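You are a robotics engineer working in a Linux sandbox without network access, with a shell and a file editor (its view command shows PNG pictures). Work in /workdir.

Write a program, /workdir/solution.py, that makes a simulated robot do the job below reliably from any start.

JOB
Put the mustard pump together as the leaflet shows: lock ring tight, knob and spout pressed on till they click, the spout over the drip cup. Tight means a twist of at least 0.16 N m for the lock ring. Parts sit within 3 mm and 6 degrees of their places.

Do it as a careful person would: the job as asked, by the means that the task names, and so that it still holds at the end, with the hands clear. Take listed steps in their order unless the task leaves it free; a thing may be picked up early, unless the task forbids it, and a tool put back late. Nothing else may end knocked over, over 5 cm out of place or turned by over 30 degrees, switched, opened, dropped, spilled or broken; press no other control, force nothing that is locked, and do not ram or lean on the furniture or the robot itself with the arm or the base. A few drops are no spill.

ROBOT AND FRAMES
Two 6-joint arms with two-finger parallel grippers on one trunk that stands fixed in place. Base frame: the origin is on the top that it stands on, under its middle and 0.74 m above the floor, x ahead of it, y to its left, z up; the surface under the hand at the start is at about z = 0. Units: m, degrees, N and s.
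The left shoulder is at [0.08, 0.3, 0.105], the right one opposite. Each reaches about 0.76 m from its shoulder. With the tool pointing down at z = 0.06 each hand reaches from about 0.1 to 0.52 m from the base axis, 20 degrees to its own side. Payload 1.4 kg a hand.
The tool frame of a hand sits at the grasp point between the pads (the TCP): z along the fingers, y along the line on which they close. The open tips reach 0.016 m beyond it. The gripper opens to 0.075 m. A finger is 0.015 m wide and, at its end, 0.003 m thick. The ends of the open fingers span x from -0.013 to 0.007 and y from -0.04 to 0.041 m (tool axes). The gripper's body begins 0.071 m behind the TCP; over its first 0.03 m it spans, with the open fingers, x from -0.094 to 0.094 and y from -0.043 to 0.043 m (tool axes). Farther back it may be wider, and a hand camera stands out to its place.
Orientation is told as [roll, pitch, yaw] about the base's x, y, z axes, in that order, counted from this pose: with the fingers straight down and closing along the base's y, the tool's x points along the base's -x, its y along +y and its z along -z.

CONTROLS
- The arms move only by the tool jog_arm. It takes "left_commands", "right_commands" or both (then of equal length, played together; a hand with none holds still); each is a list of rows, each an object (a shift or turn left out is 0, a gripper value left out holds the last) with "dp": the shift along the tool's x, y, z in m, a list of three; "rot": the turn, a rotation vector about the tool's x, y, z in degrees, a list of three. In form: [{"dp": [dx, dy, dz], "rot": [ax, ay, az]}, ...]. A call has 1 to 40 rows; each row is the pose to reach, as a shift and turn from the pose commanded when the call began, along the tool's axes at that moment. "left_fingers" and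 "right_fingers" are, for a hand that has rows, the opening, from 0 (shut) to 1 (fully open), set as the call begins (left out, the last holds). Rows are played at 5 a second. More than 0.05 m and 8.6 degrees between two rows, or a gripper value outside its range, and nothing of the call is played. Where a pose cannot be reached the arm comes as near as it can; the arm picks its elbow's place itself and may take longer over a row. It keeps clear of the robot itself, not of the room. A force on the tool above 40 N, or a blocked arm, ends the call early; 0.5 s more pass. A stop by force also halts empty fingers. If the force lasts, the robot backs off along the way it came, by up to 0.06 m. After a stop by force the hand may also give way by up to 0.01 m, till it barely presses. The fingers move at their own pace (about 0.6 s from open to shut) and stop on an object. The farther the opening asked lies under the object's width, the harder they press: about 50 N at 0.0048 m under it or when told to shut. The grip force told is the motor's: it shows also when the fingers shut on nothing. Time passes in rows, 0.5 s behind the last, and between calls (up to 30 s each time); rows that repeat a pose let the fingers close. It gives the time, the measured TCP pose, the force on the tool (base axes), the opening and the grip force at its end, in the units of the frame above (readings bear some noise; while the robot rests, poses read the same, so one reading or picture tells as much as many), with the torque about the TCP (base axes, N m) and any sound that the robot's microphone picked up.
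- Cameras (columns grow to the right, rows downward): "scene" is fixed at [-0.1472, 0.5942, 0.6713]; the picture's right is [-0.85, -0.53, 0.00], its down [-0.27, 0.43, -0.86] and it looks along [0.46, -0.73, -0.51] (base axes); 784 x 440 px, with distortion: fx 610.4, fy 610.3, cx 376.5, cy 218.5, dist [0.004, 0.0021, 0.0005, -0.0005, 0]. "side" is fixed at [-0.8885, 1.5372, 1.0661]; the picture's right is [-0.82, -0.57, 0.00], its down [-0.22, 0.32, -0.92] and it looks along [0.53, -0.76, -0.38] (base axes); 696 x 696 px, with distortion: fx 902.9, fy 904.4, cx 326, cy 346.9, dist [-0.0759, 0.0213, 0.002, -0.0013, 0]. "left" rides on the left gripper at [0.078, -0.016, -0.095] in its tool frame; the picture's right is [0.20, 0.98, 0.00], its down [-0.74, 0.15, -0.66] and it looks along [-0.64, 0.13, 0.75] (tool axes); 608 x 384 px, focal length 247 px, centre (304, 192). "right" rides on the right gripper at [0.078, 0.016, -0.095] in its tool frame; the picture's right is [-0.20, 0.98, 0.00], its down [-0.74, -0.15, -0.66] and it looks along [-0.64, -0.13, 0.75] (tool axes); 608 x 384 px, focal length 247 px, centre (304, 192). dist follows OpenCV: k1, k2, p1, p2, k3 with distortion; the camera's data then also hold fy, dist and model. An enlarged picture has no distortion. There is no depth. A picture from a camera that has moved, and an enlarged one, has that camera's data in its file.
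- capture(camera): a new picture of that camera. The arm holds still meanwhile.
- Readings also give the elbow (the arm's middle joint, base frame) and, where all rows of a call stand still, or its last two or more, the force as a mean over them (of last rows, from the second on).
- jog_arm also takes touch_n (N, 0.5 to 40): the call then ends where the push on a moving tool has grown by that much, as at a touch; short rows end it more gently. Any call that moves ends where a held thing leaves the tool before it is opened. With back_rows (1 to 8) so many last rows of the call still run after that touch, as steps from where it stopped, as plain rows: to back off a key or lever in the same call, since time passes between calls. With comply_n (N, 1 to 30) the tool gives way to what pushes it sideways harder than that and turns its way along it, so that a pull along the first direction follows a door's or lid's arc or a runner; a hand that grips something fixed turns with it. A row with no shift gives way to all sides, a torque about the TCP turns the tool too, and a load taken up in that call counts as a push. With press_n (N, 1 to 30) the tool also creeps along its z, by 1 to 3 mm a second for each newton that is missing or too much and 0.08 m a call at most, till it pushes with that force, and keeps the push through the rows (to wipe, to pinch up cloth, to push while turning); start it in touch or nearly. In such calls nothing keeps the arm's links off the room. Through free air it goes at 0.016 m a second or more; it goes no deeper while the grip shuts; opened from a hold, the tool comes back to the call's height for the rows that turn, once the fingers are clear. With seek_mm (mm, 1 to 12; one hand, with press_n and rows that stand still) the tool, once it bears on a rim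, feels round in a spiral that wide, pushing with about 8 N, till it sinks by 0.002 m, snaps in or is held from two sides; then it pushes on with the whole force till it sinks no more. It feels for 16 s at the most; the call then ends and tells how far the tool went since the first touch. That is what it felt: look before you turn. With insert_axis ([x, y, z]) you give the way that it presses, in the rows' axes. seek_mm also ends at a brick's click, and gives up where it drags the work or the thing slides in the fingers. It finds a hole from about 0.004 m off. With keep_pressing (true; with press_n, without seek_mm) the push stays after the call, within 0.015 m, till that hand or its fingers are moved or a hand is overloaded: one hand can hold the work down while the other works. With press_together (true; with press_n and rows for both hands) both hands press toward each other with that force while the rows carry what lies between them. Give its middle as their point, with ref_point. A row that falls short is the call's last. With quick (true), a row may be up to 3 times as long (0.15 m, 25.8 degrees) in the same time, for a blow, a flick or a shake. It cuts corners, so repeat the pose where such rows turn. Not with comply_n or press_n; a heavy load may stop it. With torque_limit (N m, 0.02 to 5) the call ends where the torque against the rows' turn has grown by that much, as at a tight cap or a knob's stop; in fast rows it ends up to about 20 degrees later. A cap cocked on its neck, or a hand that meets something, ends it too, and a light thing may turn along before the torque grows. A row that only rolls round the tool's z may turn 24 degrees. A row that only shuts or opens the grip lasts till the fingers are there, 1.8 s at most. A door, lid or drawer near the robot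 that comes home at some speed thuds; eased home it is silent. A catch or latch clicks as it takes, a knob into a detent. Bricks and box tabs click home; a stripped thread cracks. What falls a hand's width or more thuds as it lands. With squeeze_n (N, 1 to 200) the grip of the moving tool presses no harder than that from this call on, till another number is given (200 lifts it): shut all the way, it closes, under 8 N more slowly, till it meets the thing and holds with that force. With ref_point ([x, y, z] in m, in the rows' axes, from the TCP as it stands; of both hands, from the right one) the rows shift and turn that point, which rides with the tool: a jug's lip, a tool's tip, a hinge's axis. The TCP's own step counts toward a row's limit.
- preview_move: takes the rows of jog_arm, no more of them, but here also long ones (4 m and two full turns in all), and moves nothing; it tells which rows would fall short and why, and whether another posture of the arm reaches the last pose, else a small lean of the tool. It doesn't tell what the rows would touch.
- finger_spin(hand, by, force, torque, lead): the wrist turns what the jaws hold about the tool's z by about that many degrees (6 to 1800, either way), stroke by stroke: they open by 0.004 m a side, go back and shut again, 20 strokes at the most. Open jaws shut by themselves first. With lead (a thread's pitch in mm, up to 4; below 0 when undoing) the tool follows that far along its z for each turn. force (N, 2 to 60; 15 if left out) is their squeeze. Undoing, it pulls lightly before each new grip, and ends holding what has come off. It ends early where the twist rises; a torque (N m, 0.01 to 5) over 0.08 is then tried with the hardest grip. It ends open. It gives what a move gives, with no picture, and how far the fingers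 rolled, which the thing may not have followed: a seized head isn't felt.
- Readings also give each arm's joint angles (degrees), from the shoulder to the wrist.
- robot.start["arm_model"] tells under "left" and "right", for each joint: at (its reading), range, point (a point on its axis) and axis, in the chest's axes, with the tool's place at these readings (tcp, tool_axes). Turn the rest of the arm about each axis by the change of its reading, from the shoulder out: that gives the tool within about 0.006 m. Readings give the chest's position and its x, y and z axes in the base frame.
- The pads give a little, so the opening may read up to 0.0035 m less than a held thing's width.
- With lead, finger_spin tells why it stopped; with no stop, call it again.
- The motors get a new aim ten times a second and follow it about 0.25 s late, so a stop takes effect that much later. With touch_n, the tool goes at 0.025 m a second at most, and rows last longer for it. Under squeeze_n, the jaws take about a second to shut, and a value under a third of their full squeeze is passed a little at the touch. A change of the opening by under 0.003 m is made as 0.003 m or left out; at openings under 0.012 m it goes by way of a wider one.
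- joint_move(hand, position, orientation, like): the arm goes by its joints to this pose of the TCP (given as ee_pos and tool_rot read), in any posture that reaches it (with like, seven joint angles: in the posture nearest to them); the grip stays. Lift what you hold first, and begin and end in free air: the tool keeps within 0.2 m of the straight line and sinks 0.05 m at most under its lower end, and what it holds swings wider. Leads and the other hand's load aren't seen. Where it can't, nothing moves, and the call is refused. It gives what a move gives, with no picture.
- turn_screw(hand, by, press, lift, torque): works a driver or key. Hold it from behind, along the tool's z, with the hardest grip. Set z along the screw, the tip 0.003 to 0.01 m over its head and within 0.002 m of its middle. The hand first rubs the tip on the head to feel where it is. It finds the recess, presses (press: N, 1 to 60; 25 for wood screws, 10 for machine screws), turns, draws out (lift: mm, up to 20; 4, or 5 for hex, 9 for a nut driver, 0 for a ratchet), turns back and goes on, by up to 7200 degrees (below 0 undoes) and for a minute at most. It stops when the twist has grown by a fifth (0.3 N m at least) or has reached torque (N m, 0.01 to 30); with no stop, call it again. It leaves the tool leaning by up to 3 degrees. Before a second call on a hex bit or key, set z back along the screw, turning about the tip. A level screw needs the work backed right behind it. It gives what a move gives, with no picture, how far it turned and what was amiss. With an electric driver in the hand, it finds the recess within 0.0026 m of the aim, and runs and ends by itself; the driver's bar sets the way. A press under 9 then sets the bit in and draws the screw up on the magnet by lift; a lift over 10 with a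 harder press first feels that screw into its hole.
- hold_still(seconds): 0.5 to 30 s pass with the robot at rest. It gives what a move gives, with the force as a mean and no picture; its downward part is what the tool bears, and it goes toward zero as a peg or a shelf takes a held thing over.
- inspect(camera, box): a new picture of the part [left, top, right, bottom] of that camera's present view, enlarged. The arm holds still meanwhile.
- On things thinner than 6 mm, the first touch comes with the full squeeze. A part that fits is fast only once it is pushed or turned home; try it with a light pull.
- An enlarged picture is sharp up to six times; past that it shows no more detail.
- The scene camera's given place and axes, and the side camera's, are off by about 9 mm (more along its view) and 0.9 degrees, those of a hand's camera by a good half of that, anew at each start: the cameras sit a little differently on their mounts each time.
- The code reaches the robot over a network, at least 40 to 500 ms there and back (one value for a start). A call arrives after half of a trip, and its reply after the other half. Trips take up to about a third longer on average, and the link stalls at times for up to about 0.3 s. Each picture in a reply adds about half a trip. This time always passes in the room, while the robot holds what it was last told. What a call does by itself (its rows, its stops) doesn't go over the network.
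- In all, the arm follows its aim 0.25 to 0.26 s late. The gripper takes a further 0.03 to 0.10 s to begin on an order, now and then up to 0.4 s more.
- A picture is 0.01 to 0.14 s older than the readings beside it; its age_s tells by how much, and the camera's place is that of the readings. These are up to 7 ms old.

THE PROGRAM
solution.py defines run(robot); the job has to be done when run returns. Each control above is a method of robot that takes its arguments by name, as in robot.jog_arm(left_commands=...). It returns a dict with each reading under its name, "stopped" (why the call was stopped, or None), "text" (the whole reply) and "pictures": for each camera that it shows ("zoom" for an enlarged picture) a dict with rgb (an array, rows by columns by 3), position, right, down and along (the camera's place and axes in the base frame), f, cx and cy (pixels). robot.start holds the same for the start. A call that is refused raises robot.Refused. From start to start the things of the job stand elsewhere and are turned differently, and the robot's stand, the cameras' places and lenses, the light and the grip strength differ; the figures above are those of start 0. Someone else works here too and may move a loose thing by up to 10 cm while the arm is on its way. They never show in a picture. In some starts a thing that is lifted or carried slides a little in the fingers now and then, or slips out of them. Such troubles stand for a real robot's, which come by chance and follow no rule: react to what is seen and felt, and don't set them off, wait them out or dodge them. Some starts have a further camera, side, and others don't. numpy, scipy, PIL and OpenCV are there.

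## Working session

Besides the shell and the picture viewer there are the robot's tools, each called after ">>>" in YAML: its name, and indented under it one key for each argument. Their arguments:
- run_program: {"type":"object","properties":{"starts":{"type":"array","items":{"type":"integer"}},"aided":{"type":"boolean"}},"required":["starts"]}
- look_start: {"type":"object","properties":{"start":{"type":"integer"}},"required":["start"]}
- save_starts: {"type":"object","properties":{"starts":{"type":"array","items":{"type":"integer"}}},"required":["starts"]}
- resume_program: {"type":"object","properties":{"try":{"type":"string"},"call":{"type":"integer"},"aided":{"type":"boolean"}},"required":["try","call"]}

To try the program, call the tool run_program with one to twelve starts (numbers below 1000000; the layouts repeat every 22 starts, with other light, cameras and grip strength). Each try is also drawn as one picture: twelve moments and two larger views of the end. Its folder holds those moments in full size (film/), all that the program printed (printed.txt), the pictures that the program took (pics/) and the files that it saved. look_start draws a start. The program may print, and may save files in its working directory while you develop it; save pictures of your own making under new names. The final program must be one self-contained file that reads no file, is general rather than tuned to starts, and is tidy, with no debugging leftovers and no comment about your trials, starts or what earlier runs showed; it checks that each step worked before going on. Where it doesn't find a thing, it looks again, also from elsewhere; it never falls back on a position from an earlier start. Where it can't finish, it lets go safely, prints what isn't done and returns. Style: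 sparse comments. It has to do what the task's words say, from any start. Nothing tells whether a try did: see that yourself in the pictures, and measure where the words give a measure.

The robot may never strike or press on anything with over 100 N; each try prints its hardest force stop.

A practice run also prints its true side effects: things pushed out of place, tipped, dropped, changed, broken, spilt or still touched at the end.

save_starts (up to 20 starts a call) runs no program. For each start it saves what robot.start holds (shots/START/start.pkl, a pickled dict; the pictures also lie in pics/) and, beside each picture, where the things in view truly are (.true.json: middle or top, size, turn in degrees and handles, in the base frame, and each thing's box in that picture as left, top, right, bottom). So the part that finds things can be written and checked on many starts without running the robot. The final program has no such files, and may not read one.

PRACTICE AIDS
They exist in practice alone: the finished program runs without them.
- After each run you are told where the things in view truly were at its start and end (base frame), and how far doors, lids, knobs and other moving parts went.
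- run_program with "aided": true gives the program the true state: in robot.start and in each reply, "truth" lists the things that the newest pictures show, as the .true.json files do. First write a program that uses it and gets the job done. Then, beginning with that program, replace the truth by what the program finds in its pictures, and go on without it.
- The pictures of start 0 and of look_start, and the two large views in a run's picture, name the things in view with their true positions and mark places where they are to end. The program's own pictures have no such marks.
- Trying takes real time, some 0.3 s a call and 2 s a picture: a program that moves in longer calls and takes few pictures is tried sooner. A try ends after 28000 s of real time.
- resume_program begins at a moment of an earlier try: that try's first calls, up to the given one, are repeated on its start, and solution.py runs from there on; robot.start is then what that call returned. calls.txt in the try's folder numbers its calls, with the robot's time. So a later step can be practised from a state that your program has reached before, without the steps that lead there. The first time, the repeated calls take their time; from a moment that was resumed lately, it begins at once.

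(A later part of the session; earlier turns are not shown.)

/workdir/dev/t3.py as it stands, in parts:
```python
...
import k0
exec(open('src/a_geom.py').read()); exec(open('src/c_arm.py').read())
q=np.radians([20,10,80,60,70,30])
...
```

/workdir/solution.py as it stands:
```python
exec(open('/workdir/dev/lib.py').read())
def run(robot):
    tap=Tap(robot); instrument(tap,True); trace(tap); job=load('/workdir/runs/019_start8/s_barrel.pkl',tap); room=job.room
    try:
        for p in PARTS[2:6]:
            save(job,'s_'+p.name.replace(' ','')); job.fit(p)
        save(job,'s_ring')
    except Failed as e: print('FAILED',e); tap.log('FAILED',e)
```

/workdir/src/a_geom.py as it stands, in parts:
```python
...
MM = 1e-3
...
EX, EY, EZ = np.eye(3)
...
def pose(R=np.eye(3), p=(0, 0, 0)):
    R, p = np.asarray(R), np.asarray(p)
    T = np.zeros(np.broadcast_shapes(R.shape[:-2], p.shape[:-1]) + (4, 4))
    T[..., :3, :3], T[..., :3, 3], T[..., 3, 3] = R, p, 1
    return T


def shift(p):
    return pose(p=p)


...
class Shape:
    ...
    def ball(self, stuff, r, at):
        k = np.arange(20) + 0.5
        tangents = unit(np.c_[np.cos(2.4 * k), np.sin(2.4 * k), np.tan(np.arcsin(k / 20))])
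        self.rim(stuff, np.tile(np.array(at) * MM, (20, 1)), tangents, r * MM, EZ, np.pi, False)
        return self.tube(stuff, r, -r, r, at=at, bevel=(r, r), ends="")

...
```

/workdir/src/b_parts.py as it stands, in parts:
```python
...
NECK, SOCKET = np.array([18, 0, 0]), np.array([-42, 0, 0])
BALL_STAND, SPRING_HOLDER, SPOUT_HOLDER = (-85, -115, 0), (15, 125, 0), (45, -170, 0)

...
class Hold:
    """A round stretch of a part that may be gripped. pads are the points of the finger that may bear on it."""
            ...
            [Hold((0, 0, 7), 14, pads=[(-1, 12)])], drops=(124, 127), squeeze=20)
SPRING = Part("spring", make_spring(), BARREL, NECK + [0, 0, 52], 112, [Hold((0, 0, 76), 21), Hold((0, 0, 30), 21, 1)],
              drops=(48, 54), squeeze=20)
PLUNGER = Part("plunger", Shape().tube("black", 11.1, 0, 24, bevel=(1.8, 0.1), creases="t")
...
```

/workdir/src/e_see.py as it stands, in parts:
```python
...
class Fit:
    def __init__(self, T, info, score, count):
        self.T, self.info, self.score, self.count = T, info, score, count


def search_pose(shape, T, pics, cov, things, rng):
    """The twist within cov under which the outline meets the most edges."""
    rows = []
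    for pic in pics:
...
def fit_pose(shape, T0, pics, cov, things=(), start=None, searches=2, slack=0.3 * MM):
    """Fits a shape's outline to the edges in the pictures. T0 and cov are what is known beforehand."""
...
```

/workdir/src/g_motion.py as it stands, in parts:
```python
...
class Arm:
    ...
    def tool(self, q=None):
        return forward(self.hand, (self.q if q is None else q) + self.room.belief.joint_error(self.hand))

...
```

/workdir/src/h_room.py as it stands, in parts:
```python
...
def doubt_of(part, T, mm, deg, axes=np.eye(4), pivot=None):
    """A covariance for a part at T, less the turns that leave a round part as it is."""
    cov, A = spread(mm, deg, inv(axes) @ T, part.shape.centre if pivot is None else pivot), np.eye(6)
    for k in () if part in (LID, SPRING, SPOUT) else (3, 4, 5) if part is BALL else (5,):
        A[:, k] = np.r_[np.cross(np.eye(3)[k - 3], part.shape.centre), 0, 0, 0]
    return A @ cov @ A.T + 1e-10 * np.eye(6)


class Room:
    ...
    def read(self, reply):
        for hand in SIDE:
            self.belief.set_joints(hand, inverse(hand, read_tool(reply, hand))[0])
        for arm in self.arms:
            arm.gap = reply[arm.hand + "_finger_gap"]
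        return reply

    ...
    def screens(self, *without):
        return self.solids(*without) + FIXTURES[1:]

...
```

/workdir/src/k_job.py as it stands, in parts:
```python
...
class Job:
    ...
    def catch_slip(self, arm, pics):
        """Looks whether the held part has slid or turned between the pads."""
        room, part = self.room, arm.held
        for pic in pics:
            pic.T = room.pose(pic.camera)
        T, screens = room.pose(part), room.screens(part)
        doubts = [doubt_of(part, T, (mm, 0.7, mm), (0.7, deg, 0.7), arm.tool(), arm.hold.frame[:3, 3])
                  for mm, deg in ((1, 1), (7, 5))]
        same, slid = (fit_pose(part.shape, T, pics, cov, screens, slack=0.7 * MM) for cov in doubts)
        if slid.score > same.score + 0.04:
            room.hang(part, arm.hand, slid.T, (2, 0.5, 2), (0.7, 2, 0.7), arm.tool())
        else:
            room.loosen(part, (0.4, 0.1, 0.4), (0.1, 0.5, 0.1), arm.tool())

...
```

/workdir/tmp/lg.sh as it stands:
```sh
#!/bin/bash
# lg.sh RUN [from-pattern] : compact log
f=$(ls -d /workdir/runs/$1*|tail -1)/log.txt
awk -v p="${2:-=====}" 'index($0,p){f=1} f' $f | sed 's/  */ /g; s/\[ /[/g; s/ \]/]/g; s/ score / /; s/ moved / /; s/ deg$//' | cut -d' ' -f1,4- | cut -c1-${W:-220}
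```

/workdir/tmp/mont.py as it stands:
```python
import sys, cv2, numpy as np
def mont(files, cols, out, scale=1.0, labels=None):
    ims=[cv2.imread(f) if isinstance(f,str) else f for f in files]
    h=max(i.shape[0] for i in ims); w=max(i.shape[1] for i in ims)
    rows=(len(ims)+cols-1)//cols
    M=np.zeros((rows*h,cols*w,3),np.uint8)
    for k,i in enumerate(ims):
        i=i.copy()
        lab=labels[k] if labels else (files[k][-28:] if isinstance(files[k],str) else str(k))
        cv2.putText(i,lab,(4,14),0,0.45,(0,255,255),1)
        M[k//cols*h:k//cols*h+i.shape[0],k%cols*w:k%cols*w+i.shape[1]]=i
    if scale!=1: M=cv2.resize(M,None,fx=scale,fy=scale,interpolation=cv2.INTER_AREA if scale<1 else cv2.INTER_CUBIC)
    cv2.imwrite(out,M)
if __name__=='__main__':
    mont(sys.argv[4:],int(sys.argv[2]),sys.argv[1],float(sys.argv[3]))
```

```bash
cd /workdir; tmp/lg.sh 021 | grep -v "settle\|travel" | uniq | cut -c1-190 | awk '/DONE/||f{f=1;print}' | head -90
```

```text
#150 DONE barrel in well [18.4 -0.9 35.5] yaw -100.0 lean 0.4 truth [[0.394, -0.206, 0.112], 176.0, 0, [0.048, 0.176]] [[0.34, -0.207, 0.077], -89.0]
#150 SAVED s_ball
#150 ===== ball
#155 obs r:board 0.65/174 1.1 | r:well 0.56/140 0.1 | r:ball 0.52/38 0.6
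#157 obs r:ball 0.56/35 0.6
#159 obs r:ball 0.58/34 0.3
#159 grip r 12.6 17.0
#160 glide r z 85.6 [0.75 -0.67 0.01] F [-1.1, 0.1, -2.0]
#162 obs r:ball 0.45!/16 0.3
#167 obs r:lid 0.76/146 1.0 | r:arrel 0.62/125 0.1 | l:lid 0.74/234 0.3 | l:arrel 0.92/105 0.2 | s:well 0.47!/11 0.1 | s:lid 0.79/48 0.4 | r:ball 0.82!/16 1.1
#169 obs r:lid 0.70/168 0.8 | r:arrel 0.68/110 0.1 | l:lid 0.70/220 0.1 | l:arrel 0.92/102 0.0 | r:ball 0.85!/16 1.2
#169 misfit 0.6 h 129.9 [-0.31 0.44]
#170 glide r z 195.3 [-0.05 -0.52 -0.81] F [1.7, 0.2, 0.5]
#170 misfit 0.6 h 123.2 [-0.05 -0.57]
#172 SOUND heard thud
#172 grip r 24.6 0.1
#173 glide r z 237.8 [-0.28 -0.61 2.78] F [0.0, -0.9, 0.9]
#176 obs r:lid 0.63/199 0.6 | r:arrel 0.79/57 0.1 | l:well 0.55!/7 1.4 | l:lid 0.85/108 0.4 | s:well 0.44!/63 0.2 | s:lid 0.91/72 0.4
#176 DONE ball in well [19.0 -1.2 41.6] yaw -149.9 lean 0.2 truth [[0.394, -0.206, 0.061], 125.0, 13, [0.052, 0.07]] [[0.34, -0.207, 0.077], -89.0]
#176 SAVED s_spring
#176 ===== spring
#182 obs r:board 0.87/107 0.8 | r:well 0.42/70 0.3 | r:pring 0.78/393 0.7 | s:pring 0.65/418 0.1
#184 obs r:pring 0.79/388 0.5
#186 obs r:pring 0.77/383 0.9
#186 grip r 20.3 15.5
#187 glide r z 136.9 [1.15 -0.39 0.97] F [1.1, 0.9, 0.1]
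#189 obs r:pring 0.69/437 0.7
#196 obs r:lid 0.79/61 0.9 | r:arrel 0.68/122 0.1 | l:lid 0.63/251 3.1 | l:arrel 0.74/127 0.3 | s:lid 0.89!/11 0.1 | r:pring 0.68/437 0.2 | l:pring 0.76/344 0.5 | s:pring 0.70/273 0.4
#198 obs r:lid 0.74/65 0.8 | r:arrel 0.81/128 0.1 | l:lid 0.69/254 0.8 | l:arrel 0.72/127 0.1
#198 SLIP [-9.6 -1.82 0.63]
#198 obs r:pring 0.72/433 0.7 | l:pring 0.75/331 0.7
#198 misfit 3.6 h 126.2 [-3.49 -0.74]
#203 obs r:lid 0.87/32 0.3 | r:arrel 0.72/107 0.1 | l:lid 0.69/253 0.9 | l:arrel 0.73/131 0.1
#203 SLIP [-10.72 -1.75 0.75]
#203 obs r:pring 0.68/434 0.6 | l:pring 0.74/329 0.6
#203 misfit 4.1 h 126.0 [-2.78 -0.88]
#208 obs r:lid 0.96!/11 0.4 | r:arrel 0.66/67 0.4 | l:lid 0.70/254 0.7 | l:arrel 0.73/131 0.1
#208 SLIP [-9.94 -2.24 0.85]
#208 obs r:pring 0.63/437 0.8 | l:pring 0.71/331 0.8
#208 misfit 3.5 h 126.1 [-2.89 -0.75]
#213 obs r:arrel 0.87/33 0.2 | l:lid 0.70/254 0.6 | l:arrel 0.74/129 0.1
#213 SLIP [-9.18 -2. 0.57]
#213 obs r:pring 0.61/436 0.3 | l:pring 0.70/339 0.3
#213 misfit 3.3 h 126.3 [-3.03 -0.49]
#214 glide r z 247.2 [-2.73 -1.47 14.65] F [-2.1, -1.0, 4.1]
#214 misfit 1.9 h 125.3 [0.09 -0.6]
#215 misfit 2.3 h 126.3 [-1.96 -0.5]
#216 glide r z 259.9 [-1.08 -0.39 3.5] F [0.9, 1.9, 4.1]
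#222 obs r:arrel 0.79/28 1.5 | l:lid 0.69/253 1.1 | l:arrel 0.59/127 0.8 | s:lid 0.86!/9 0.6 | r:pring 0.52/437 0.3 | l:pring 0.52/338 2.0 | s:pring 0.53/295 0.8
#224 obs r:arrel 0.85/22 1.8 | l:lid 0.69/256 0.7 | l:arrel 0.63/128 0.6
#224 SLIP [-6.07 -1.52 0.24]
#224 obs r:pring 0.65/439 0.6 | l:pring 0.71/338 0.6
#224 misfit 5.1 h 126.8 [-4.95 -0.95]
#229 obs r:arrel 0.71!/15 0.5 | l:lid 0.61/257 0.2 | l:arrel 0.66/127 0.2
#229 SLIP [-6.01 -1.27 0.41]
#229 obs r:pring 0.69/439 0.2 | l:pring 0.69/347 0.6
#229 misfit 4.7 h 126.9 [-4.6 -0.82]
#234 obs r:arrel 0.53/21 1.6 | l:lid 0.62/257 0.1 | l:arrel 0.69/127 0.1 | r:pring 0.53/438 0.7 | l:pring 0.29!/347 0.5
#234 misfit 1.7 h 125.2 [1.5 -0.78]
#239 obs r:arrel 0.44!/16 2.0 | l:lid 0.60/256 0.1 | l:arrel 0.68/129 0.1
#239 SLIP [-5.15 -1.2 -0.04]
#239 obs r:pring 0.63/438 0.2 | l:pring 0.64/346 2.9
#239 misfit 5.3 h 126.2 [-4.69 -2.31]
#240 glide r z 243.4 [-7.93 -2.2 14.71] F [-2.3, -2.8, 7.8]
#240 misfit 5.5 h 125.3 [-5.37 -1.23]
#241 misfit 6.9 h 123.4 [-6.56 -1.95]
#242 glide r z 256.2 [-2.66 -1. 1.59] F [0.9, 1.9, 7.2]
#246 obs r:arrel 0.18!/31 0.9 | l:lid 0.67/257 0.4 | l:arrel 0.67/128 0.3 | s:lid 0.96!/7 0.2 | r:pring 0.43!/436 1.2 | l:pring 0.54/353 2.0 | s:pring 0.52/306 1.2
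#246 STOPPED stopped in row 4 (right hand): the arm was blocked; the commanded pose is now the measured one
#246 FAILED the right arm was stopped: stopped in row 4 (right hand): the arm was blocked; the commanded pose is now the measured one
```

```bash
cd /workdir/runs/021_start8; ls o*spring.jpg | tr '\n' ' '; python3 ../../tmp/mont.py ../../tmp/m.jpg 3 0.9 o185_r_spring.jpg o188_r_spring.jpg o193_l_spring.jpg o198_l_spring.jpg o203_l_spring.jpg o213_l_spring.jpg
```

```text
o180_r_spring.jpg o181_s_spring.jpg o183_r_spring.jpg o185_r_spring.jpg o188_r_spring.jpg o193_l_spring.jpg o193_r_spring.jpg o193_s_spring.jpg o198_l_spring.jpg o198_r_spring.jpg o203_l_spring.jpg o203_r_spring.jpg o208_l_spring.jpg o208_r_spring.jpg o213_l_spring.jpg o213_r_spring.jpg o219_l_spring.jpg o219_r_spring.jpg o219_s_spring.jpg o224_l_spring.jpg o224_r_spring.jpg o229_l_spring.jpg o229_r_spring.jpg o234_l_spring.jpg o234_r_spring.jpg o239_l_spring.jpg o239_r_spring.jpg o245_l_spring.jpg o245_r_spring.jpg o245_s_spring.jpg 
```

View /workdir/tmp/m.jpg

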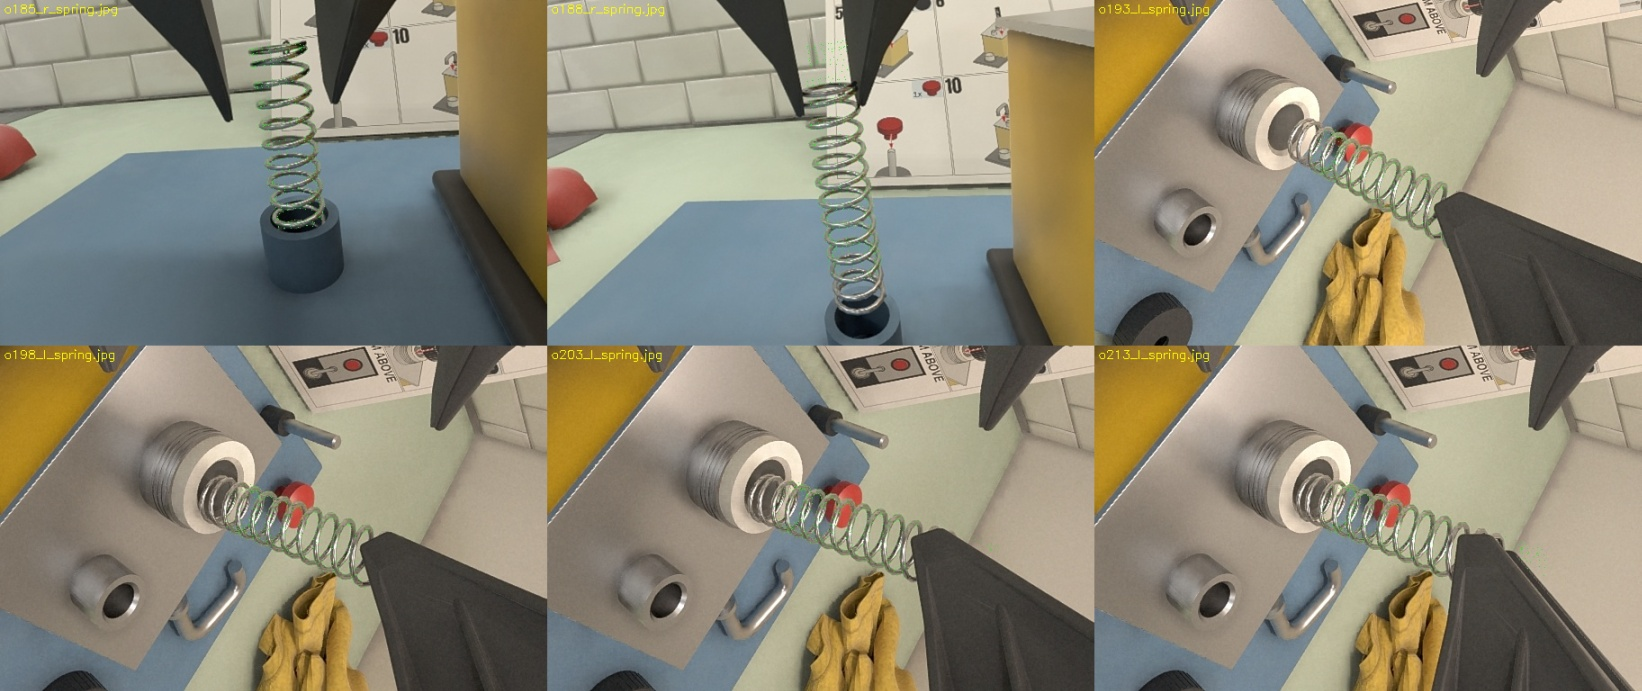

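```bash
cd /workdir; python3 - <<'E'
s=open('src/k_job.py').read()
i=s.index('        T, screens = room.pose(part)'); j=s.index('        if slid.score >')
s=s[:i]+'''        T, screens = room.pose(part), room.screens(part)
        fit = lambda T, mm, deg: fit_pose(part.shape, T, pics, doubt_of(
            part, T, (mm, 0.7, mm), (0.7, deg, 0.7), arm.tool(), arm.hold.frame[:3, 3]), screens, slack=0.7 * MM)
        down = -T[:3, 2] if part is SPRING else -EZ
        same = fit(T, 1, 1)
        slid = max((fit(shift(k * PITCH * down) @ T, 3, 5) for k in range(-1, 4)), key=Fit.merit)
'''+s[j:]
s=s.replace('if slid.score > same.score + 0.04:','if slid.merit() > same.merit() + 0.04:')
open('src/k_job.py','w').write(s)
s=open('src/e_see.py').read()
s=s.replace('''score, count


def search''','''score, count

    def merit(self):
        return self.score * self.count / (self.count + 15)


def search''')
open('src/e_see.py','w').write(s)
s=open('src/b_parts.py').read()
s=s.replace('BALL_STAND, SPRING_HOLDER','PITCH = 7.63 * MM\nBALL_STAND, SPRING_HOLDER',1)
s=s.replace('[Hold((0, 0, 76), 21), Hold((0, 0, 30), 21, 1)],\n              drops=(48, 54)','[Hold((0, 0, 62), 21), Hold((0, 0, 28), 21, 1)],\n              drops=(50, 58, 66, 74, 100)')
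open('src/b_parts.py','w').write(s)
s=open('src/a_geom.py').read()
s=s.replace('np.arange(20) + 0.5','np.arange(50) + 0.5').replace('np.arcsin(k / 20)','np.arcsin(k / 50)').replace('(20, 1)), tangents','(50, 1)), tangents')
open('src/a_geom.py','w').write(s)
E
sed -i "s#019_start8/s_barrel#021_start8/s_spring#; s/PARTS\[2:6\]/PARTS[4:6]/" solution.py
```

```text
(no output)
```

>>> resume_program:
  try: "021_start8"
  call: 176
  aided: true

```text
start 8: the program ran to its end; ended at 432 s after 74 calls; force stops 0; side effects: none; picture: runs/022_start8/film.png
truly, at the start (base frame, m): drip cup middle [0.5, -0.253, 0.028], turned 50.0 degrees; pump lid middle [0.474, 0.06, 0.029], turned 174.0 degrees; pump barrel middle [0.244, -0.065, 0.076], turned -144.0 degrees; valve ball middle [0.29, -0.32, 0.03], turned 90.0 degrees; pump spring middle [0.39, -0.08, 0.057], turned -90.0 degrees; pump plunger middle [0.506, -0.386, 0.052], turned 144.0 degrees; lock ring middle [0.24, -0.385, 0.024], turned 164.0 degrees; pump knob middle [0.467, -0.467, 0.028], turned -142.0 degrees; pump spout middle [0.361, -0.442, 0.021], turned -105.0 degrees; red napkin middle [0.481, 0.276, 0.018], its own corners [[0.499, 0.269, 0.008], [0.533, 0.195, 0.01], [0.459, 0.161, 0.001], [0.379, 0.378, 0.001]], 33% lying open; blue peg tin middle [0.27, 0.34, 0.015], turned -90.0 degrees; clothes peg middle [0.26, 0.245, 0.006], turned -90.0 degrees; mustard well middle [0.34, -0.207, 0.077], turned -89.0 degrees; blue drying board middle [0.375, -0.205, 0.019], turned -90.0 degrees; green fry carton middle [0.37, 0.54, 0.012], turned -90.0 degrees; yellow t-shirt middle [0.341, -0.682, 0.032], its own corners (two of the hem, then the upper outer ends) [[0.345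, -0.761, 0.001], [0.337, -0.689, 0.001], [0.439, -0.633, 0.001], [0.264, -0.737, 0.001]], the middle of its top edge [0.363, -0.598, 0.005], 21% lying open
truly, at the end (base frame, m): drip cup middle [0.271, -0.208, 0.04], turned -13.0 degrees; pump lid middle [0.375, -0.207, 0.151], turned -89.0 degrees; pump barrel middle [0.393, -0.206, 0.112], turned 172.0 degrees; valve ball middle [0.393, -0.206, 0.061], turned 116.0 degrees; pump spring middle [0.392, -0.207, 0.104], turned -98.0 degrees; pump plunger middle [0.393, -0.206, 0.189], turned 161.0 degrees; lock ring middle [0.24, -0.385, 0.024], turned 164.0 degrees; pump knob middle [0.467, -0.467, 0.028], turned -142.0 degrees; pump spout middle [0.361, -0.442, 0.021], turned -105.0 degrees; mustard well middle [0.34, -0.207, 0.077], turned -89.0 degrees; blue drying board middle [0.375, -0.205, 0.019], turned -90.0 degrees; pump leaflet middle [0.649, -0.239, 0.133], turned -90.0 degrees; red napkin middle [0.481, 0.276, 0.018], its own corners [[0.499, 0.269, 0.008], [0.533, 0.195, 0.01], [0.459, 0.161, 0.001], [0.379, 0.378, 0.001]], 33% lying open
truly, parts that move: pizza box lid flap turns from 90 (shut) to 0 (open) degrees: 0 at the start, 0 to 0 on the way, 0 at the end
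```

```bash
cd /workdir; tmp/lg.sh 022 | grep -v "settle\|travel" | uniq | cut -c1-190 | head -70
```

```text
#176 ===== spring
#182 obs r:board 0.87/110 0.5 | r:well 0.49/74 0.3 | r:pring 0.74/399 1.0 | s:pring 0.66/417 0.5
#184 obs r:pring 0.74/392 1.4
#186 obs r:pring 0.75/386 0.6
#186 grip r 20.3 16.2
#187 glide r z 128.4 [1.32 -0.3 -0.39] F [2.7, 2.0, 1.2]
#189 obs r:pring 0.78/416 0.3
#196 obs r:lid 0.78/126 1.1 | r:arrel 0.66/129 0.4 | l:lid 0.67/240 2.2 | l:arrel 0.79/120 0.4 | s:well 1.00!/13 0.1 | s:lid 0.59/213 0.5 | s:arrel 0.74/83 0.3 | r:pring 0.74/417 0.2 | l:pri
#198 obs r:lid 0.81/123 1.3 | r:arrel 0.70/133 0.1 | l:lid 0.68/220 0.2 | l:arrel 0.77/120 0.2 | r:pring 0.74/416 0.1 | l:pring 0.78/299 0.1
#198 misfit 2.2 h 117.4 [-2.03 -0.83]
#203 obs r:lid 0.78/137 0.4 | r:arrel 0.67/137 0.2 | l:lid 0.68/221 0.3 | l:arrel 0.77/120 0.2 | r:pring 0.76/416 0.1 | l:pring 0.81/300 0.1
#203 misfit 1.7 h 118.6 [1.45 -0.79]
#207 obs r:lid 0.78/139 0.4 | r:arrel 0.69/138 0.2 | l:lid 0.69/220 0.4 | l:arrel 0.78/120 0.2 | r:pring 0.76/416 0.0 | l:pring 0.79/301 0.0
#207 misfit 1.5 h 118.1 [-0.46 -1.38]
#212 obs r:lid 0.79/138 0.3 | r:arrel 0.66/140 0.1 | l:lid 0.68/220 0.4 | l:arrel 0.77/120 0.1 | r:pring 0.75/416 0.1 | l:pring 0.78/303 0.1
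#212 misfit 0.7 h 117.3 [0.51 -0.4]
#213 glide r z 236.4 [-0.54 -0.25 1.22] F [0.9, 0.7, 0.9]
#213 misfit 0.3 h 102.6 [-0.28 -0.18]
#214 glide r z 220.4 [0.07 -0.21 1.14] F [0.5, 1.1, -0.2]
#214 misfit 0.3 h 86.5 [0.23 -0.16]
#215 glide r z 201.1 [-0.42 0.03 0.46] F [-0.6, -0.9, -1.4]
#215 misfit 0.5 h 66.5 [-0.48 -0.06]
#217 grip r 32.3 0.0
#218 glide r z 244.9 [1.47 0.4 0.87] F [0.2, -0.2, -0.1]
#221 obs r:lid 0.70/204 1.0 | r:arrel 0.66/104 0.4 | l:lid 0.84/129 0.6 | l:arrel 0.73/120 0.3 | s:lid 0.64/195 0.5 | s:arrel 0.70/70 0.4
#221 DONE spring in well [18.2 -0.4 51.4] yaw -9.9 lean 0.1 truth [[0.392, -0.207, 0.104], -98.0, 0, [0.059, 0.149]] [[0.34, -0.207, 0.077], -89.0]
#221 SAVED s_plunger
#221 ===== plunger
#226 obs r:board 0.59/75 1.4 | r:unger 0.75/130 1.5 | s:unger 0.73/110 0.6
#229 obs r:unger 0.73/130 0.5
#231 obs r:unger 0.77/130 0.6
#231 grip r 10.7 54.0
#232 glide r z 119.3 [-1.15 0.02 -5.4] F [1.4, -0.3, -1.3]
#234 obs r:unger 0.82/85 0.4
#240 obs r:lid 0.81/127 0.7 | r:arrel 0.67/128 0.3 | l:lid 0.67/225 0.4 | l:arrel 0.78/120 0.3 | s:well 1.00!/12 0.1 | s:lid 0.63/209 0.3 | s:arrel 0.74/82 0.3 | r:unger 0.89/85 0.1 | l:unge
#242 obs r:lid 0.79/129 0.6 | r:arrel 0.77/108 0.2 | l:lid 0.70/210 0.5 | l:arrel 0.77/108 0.2 | r:unger 0.84/85 0.2 | l:unger 0.84/86 0.2
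#242 misfit 0.4 h 29.6 [0.34 -0.16]
#243 glide r z 227.4 [0.6 0.03 -1.38] F [0.8, -0.4, -0.2]
#243 misfit 0.6 h 12.3 [0.59 0.09]
#244 glide r z 215.8 [0.21 0.06 -0.15] F [-1.9, -0.7, -1.7]
#244 misfit 0.1 h 1.8 [0.11 0.09]
#246 grip r 22.7 0.1
#247 glide r z 259.0 [0.82 -0.03 2.78] F [0.3, 0.9, 0.4]
#250 obs r:lid 0.71/149 0.8 | r:arrel 0.86/130 0.4 | l:lid 0.75/175 0.3 | l:arrel 0.92/95 0.2 | s:lid 0.65/206 0.2 | s:arrel 0.88/62 0.1 | r:unger 0.77/92 3.1 | l:unger 0.67/78 0.6 | s:unger
#250 DONE plunger in well [18.8 -0.3 136.4] yaw -110.0 lean 0.2 truth [[0.393, -0.206, 0.189], 161.0, 0, [0.149, 0.229]] [[0.34, -0.207, 0.077], -89.0]
#250 SAVED s_ring
```

```bash
cd /workdir; ls; ls src dev tmp runs; wc -l src/*.py dev/*.py; cat solution.py
```

```text
dev
pics
runs
shots
solution.py
src
start0
tmp
dev:
__pycache__
ba.py
f1.py
f2.py
fitk.py
k0.py
kin0.py
lib.py
m1.py
m2.py
m3.py
m4.py
m5.py
m6.py
models.py
sfm.py
sfm2.py
t1.py
t2.py
t3.py
t4.py
t5.py
t6.py
t7.py

runs:
002_start1
004_start19
005_start19
006_start14
007_start14
008_start3
009_start3
010_start3
011_start4
011_start8
012_start0
012_start4
012_start8
013_start8
014_start8
015_start8
016_start8
017_start8
018_start8
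019_start8
020_start8
021_start8
022_start8

src:
a_geom.py
b_parts.py
c_arm.py
d_hand.py
e_see.py
f_belief.py
g_motion.py
h_room.py
j_plan.py
k_job.py

tmp:
__pycache__
a.png
a.py
a0.png
a1.png
b.png
b.py
c.py
d.py
e.py
f.py
lg.sh
m.jpg
m1.png
m2.png
m3.png
mont.py
sfm.pkl
sol_main.py
   295 src/a_geom.py
   105 src/b_parts.py
    50 src/c_arm.py
    70 src/d_hand.py
   172 src/e_see.py
    75 src/f_belief.py
   226 src/g_motion.py
   224 src/h_room.py
   105 src/j_plan.py
   144 src/k_job.py
    99 dev/ba.py
    21 dev/f1.py
    46 dev/f2.py
    33 dev/fitk.py
    48 dev/k0.py
    18 dev/kin0.py
    94 dev/lib.py
     7 dev/m1.py
     9 dev/m2.py
     8 dev/m3.py
    15 dev/m4.py
    11 dev/m5.py
    12 dev/m6.py
    42 dev/models.py
    75 dev/sfm.py
    69 dev/sfm2.py
    17 dev/t1.py
    21 dev/t2.py
    21 dev/t3.py
     5 dev/t4.py
     5 dev/t5.py
    10 dev/t6.py
     8 dev/t7.py
  2160 total
exec(open('/workdir/dev/lib.py').read())
def run(robot):
    tap=Tap(robot); instrument(tap,True); trace(tap); job=load('/workdir/runs/021_start8/s_spring.pkl',tap); room=job.room
    try:
        for p in PARTS[4:6]:
            save(job,'s_'+p.name.replace(' ','')); job.fit(p)
        save(job,'s_ring')
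    except Failed as e: print('FAILED',e); tap.log('FAILED',e)
```

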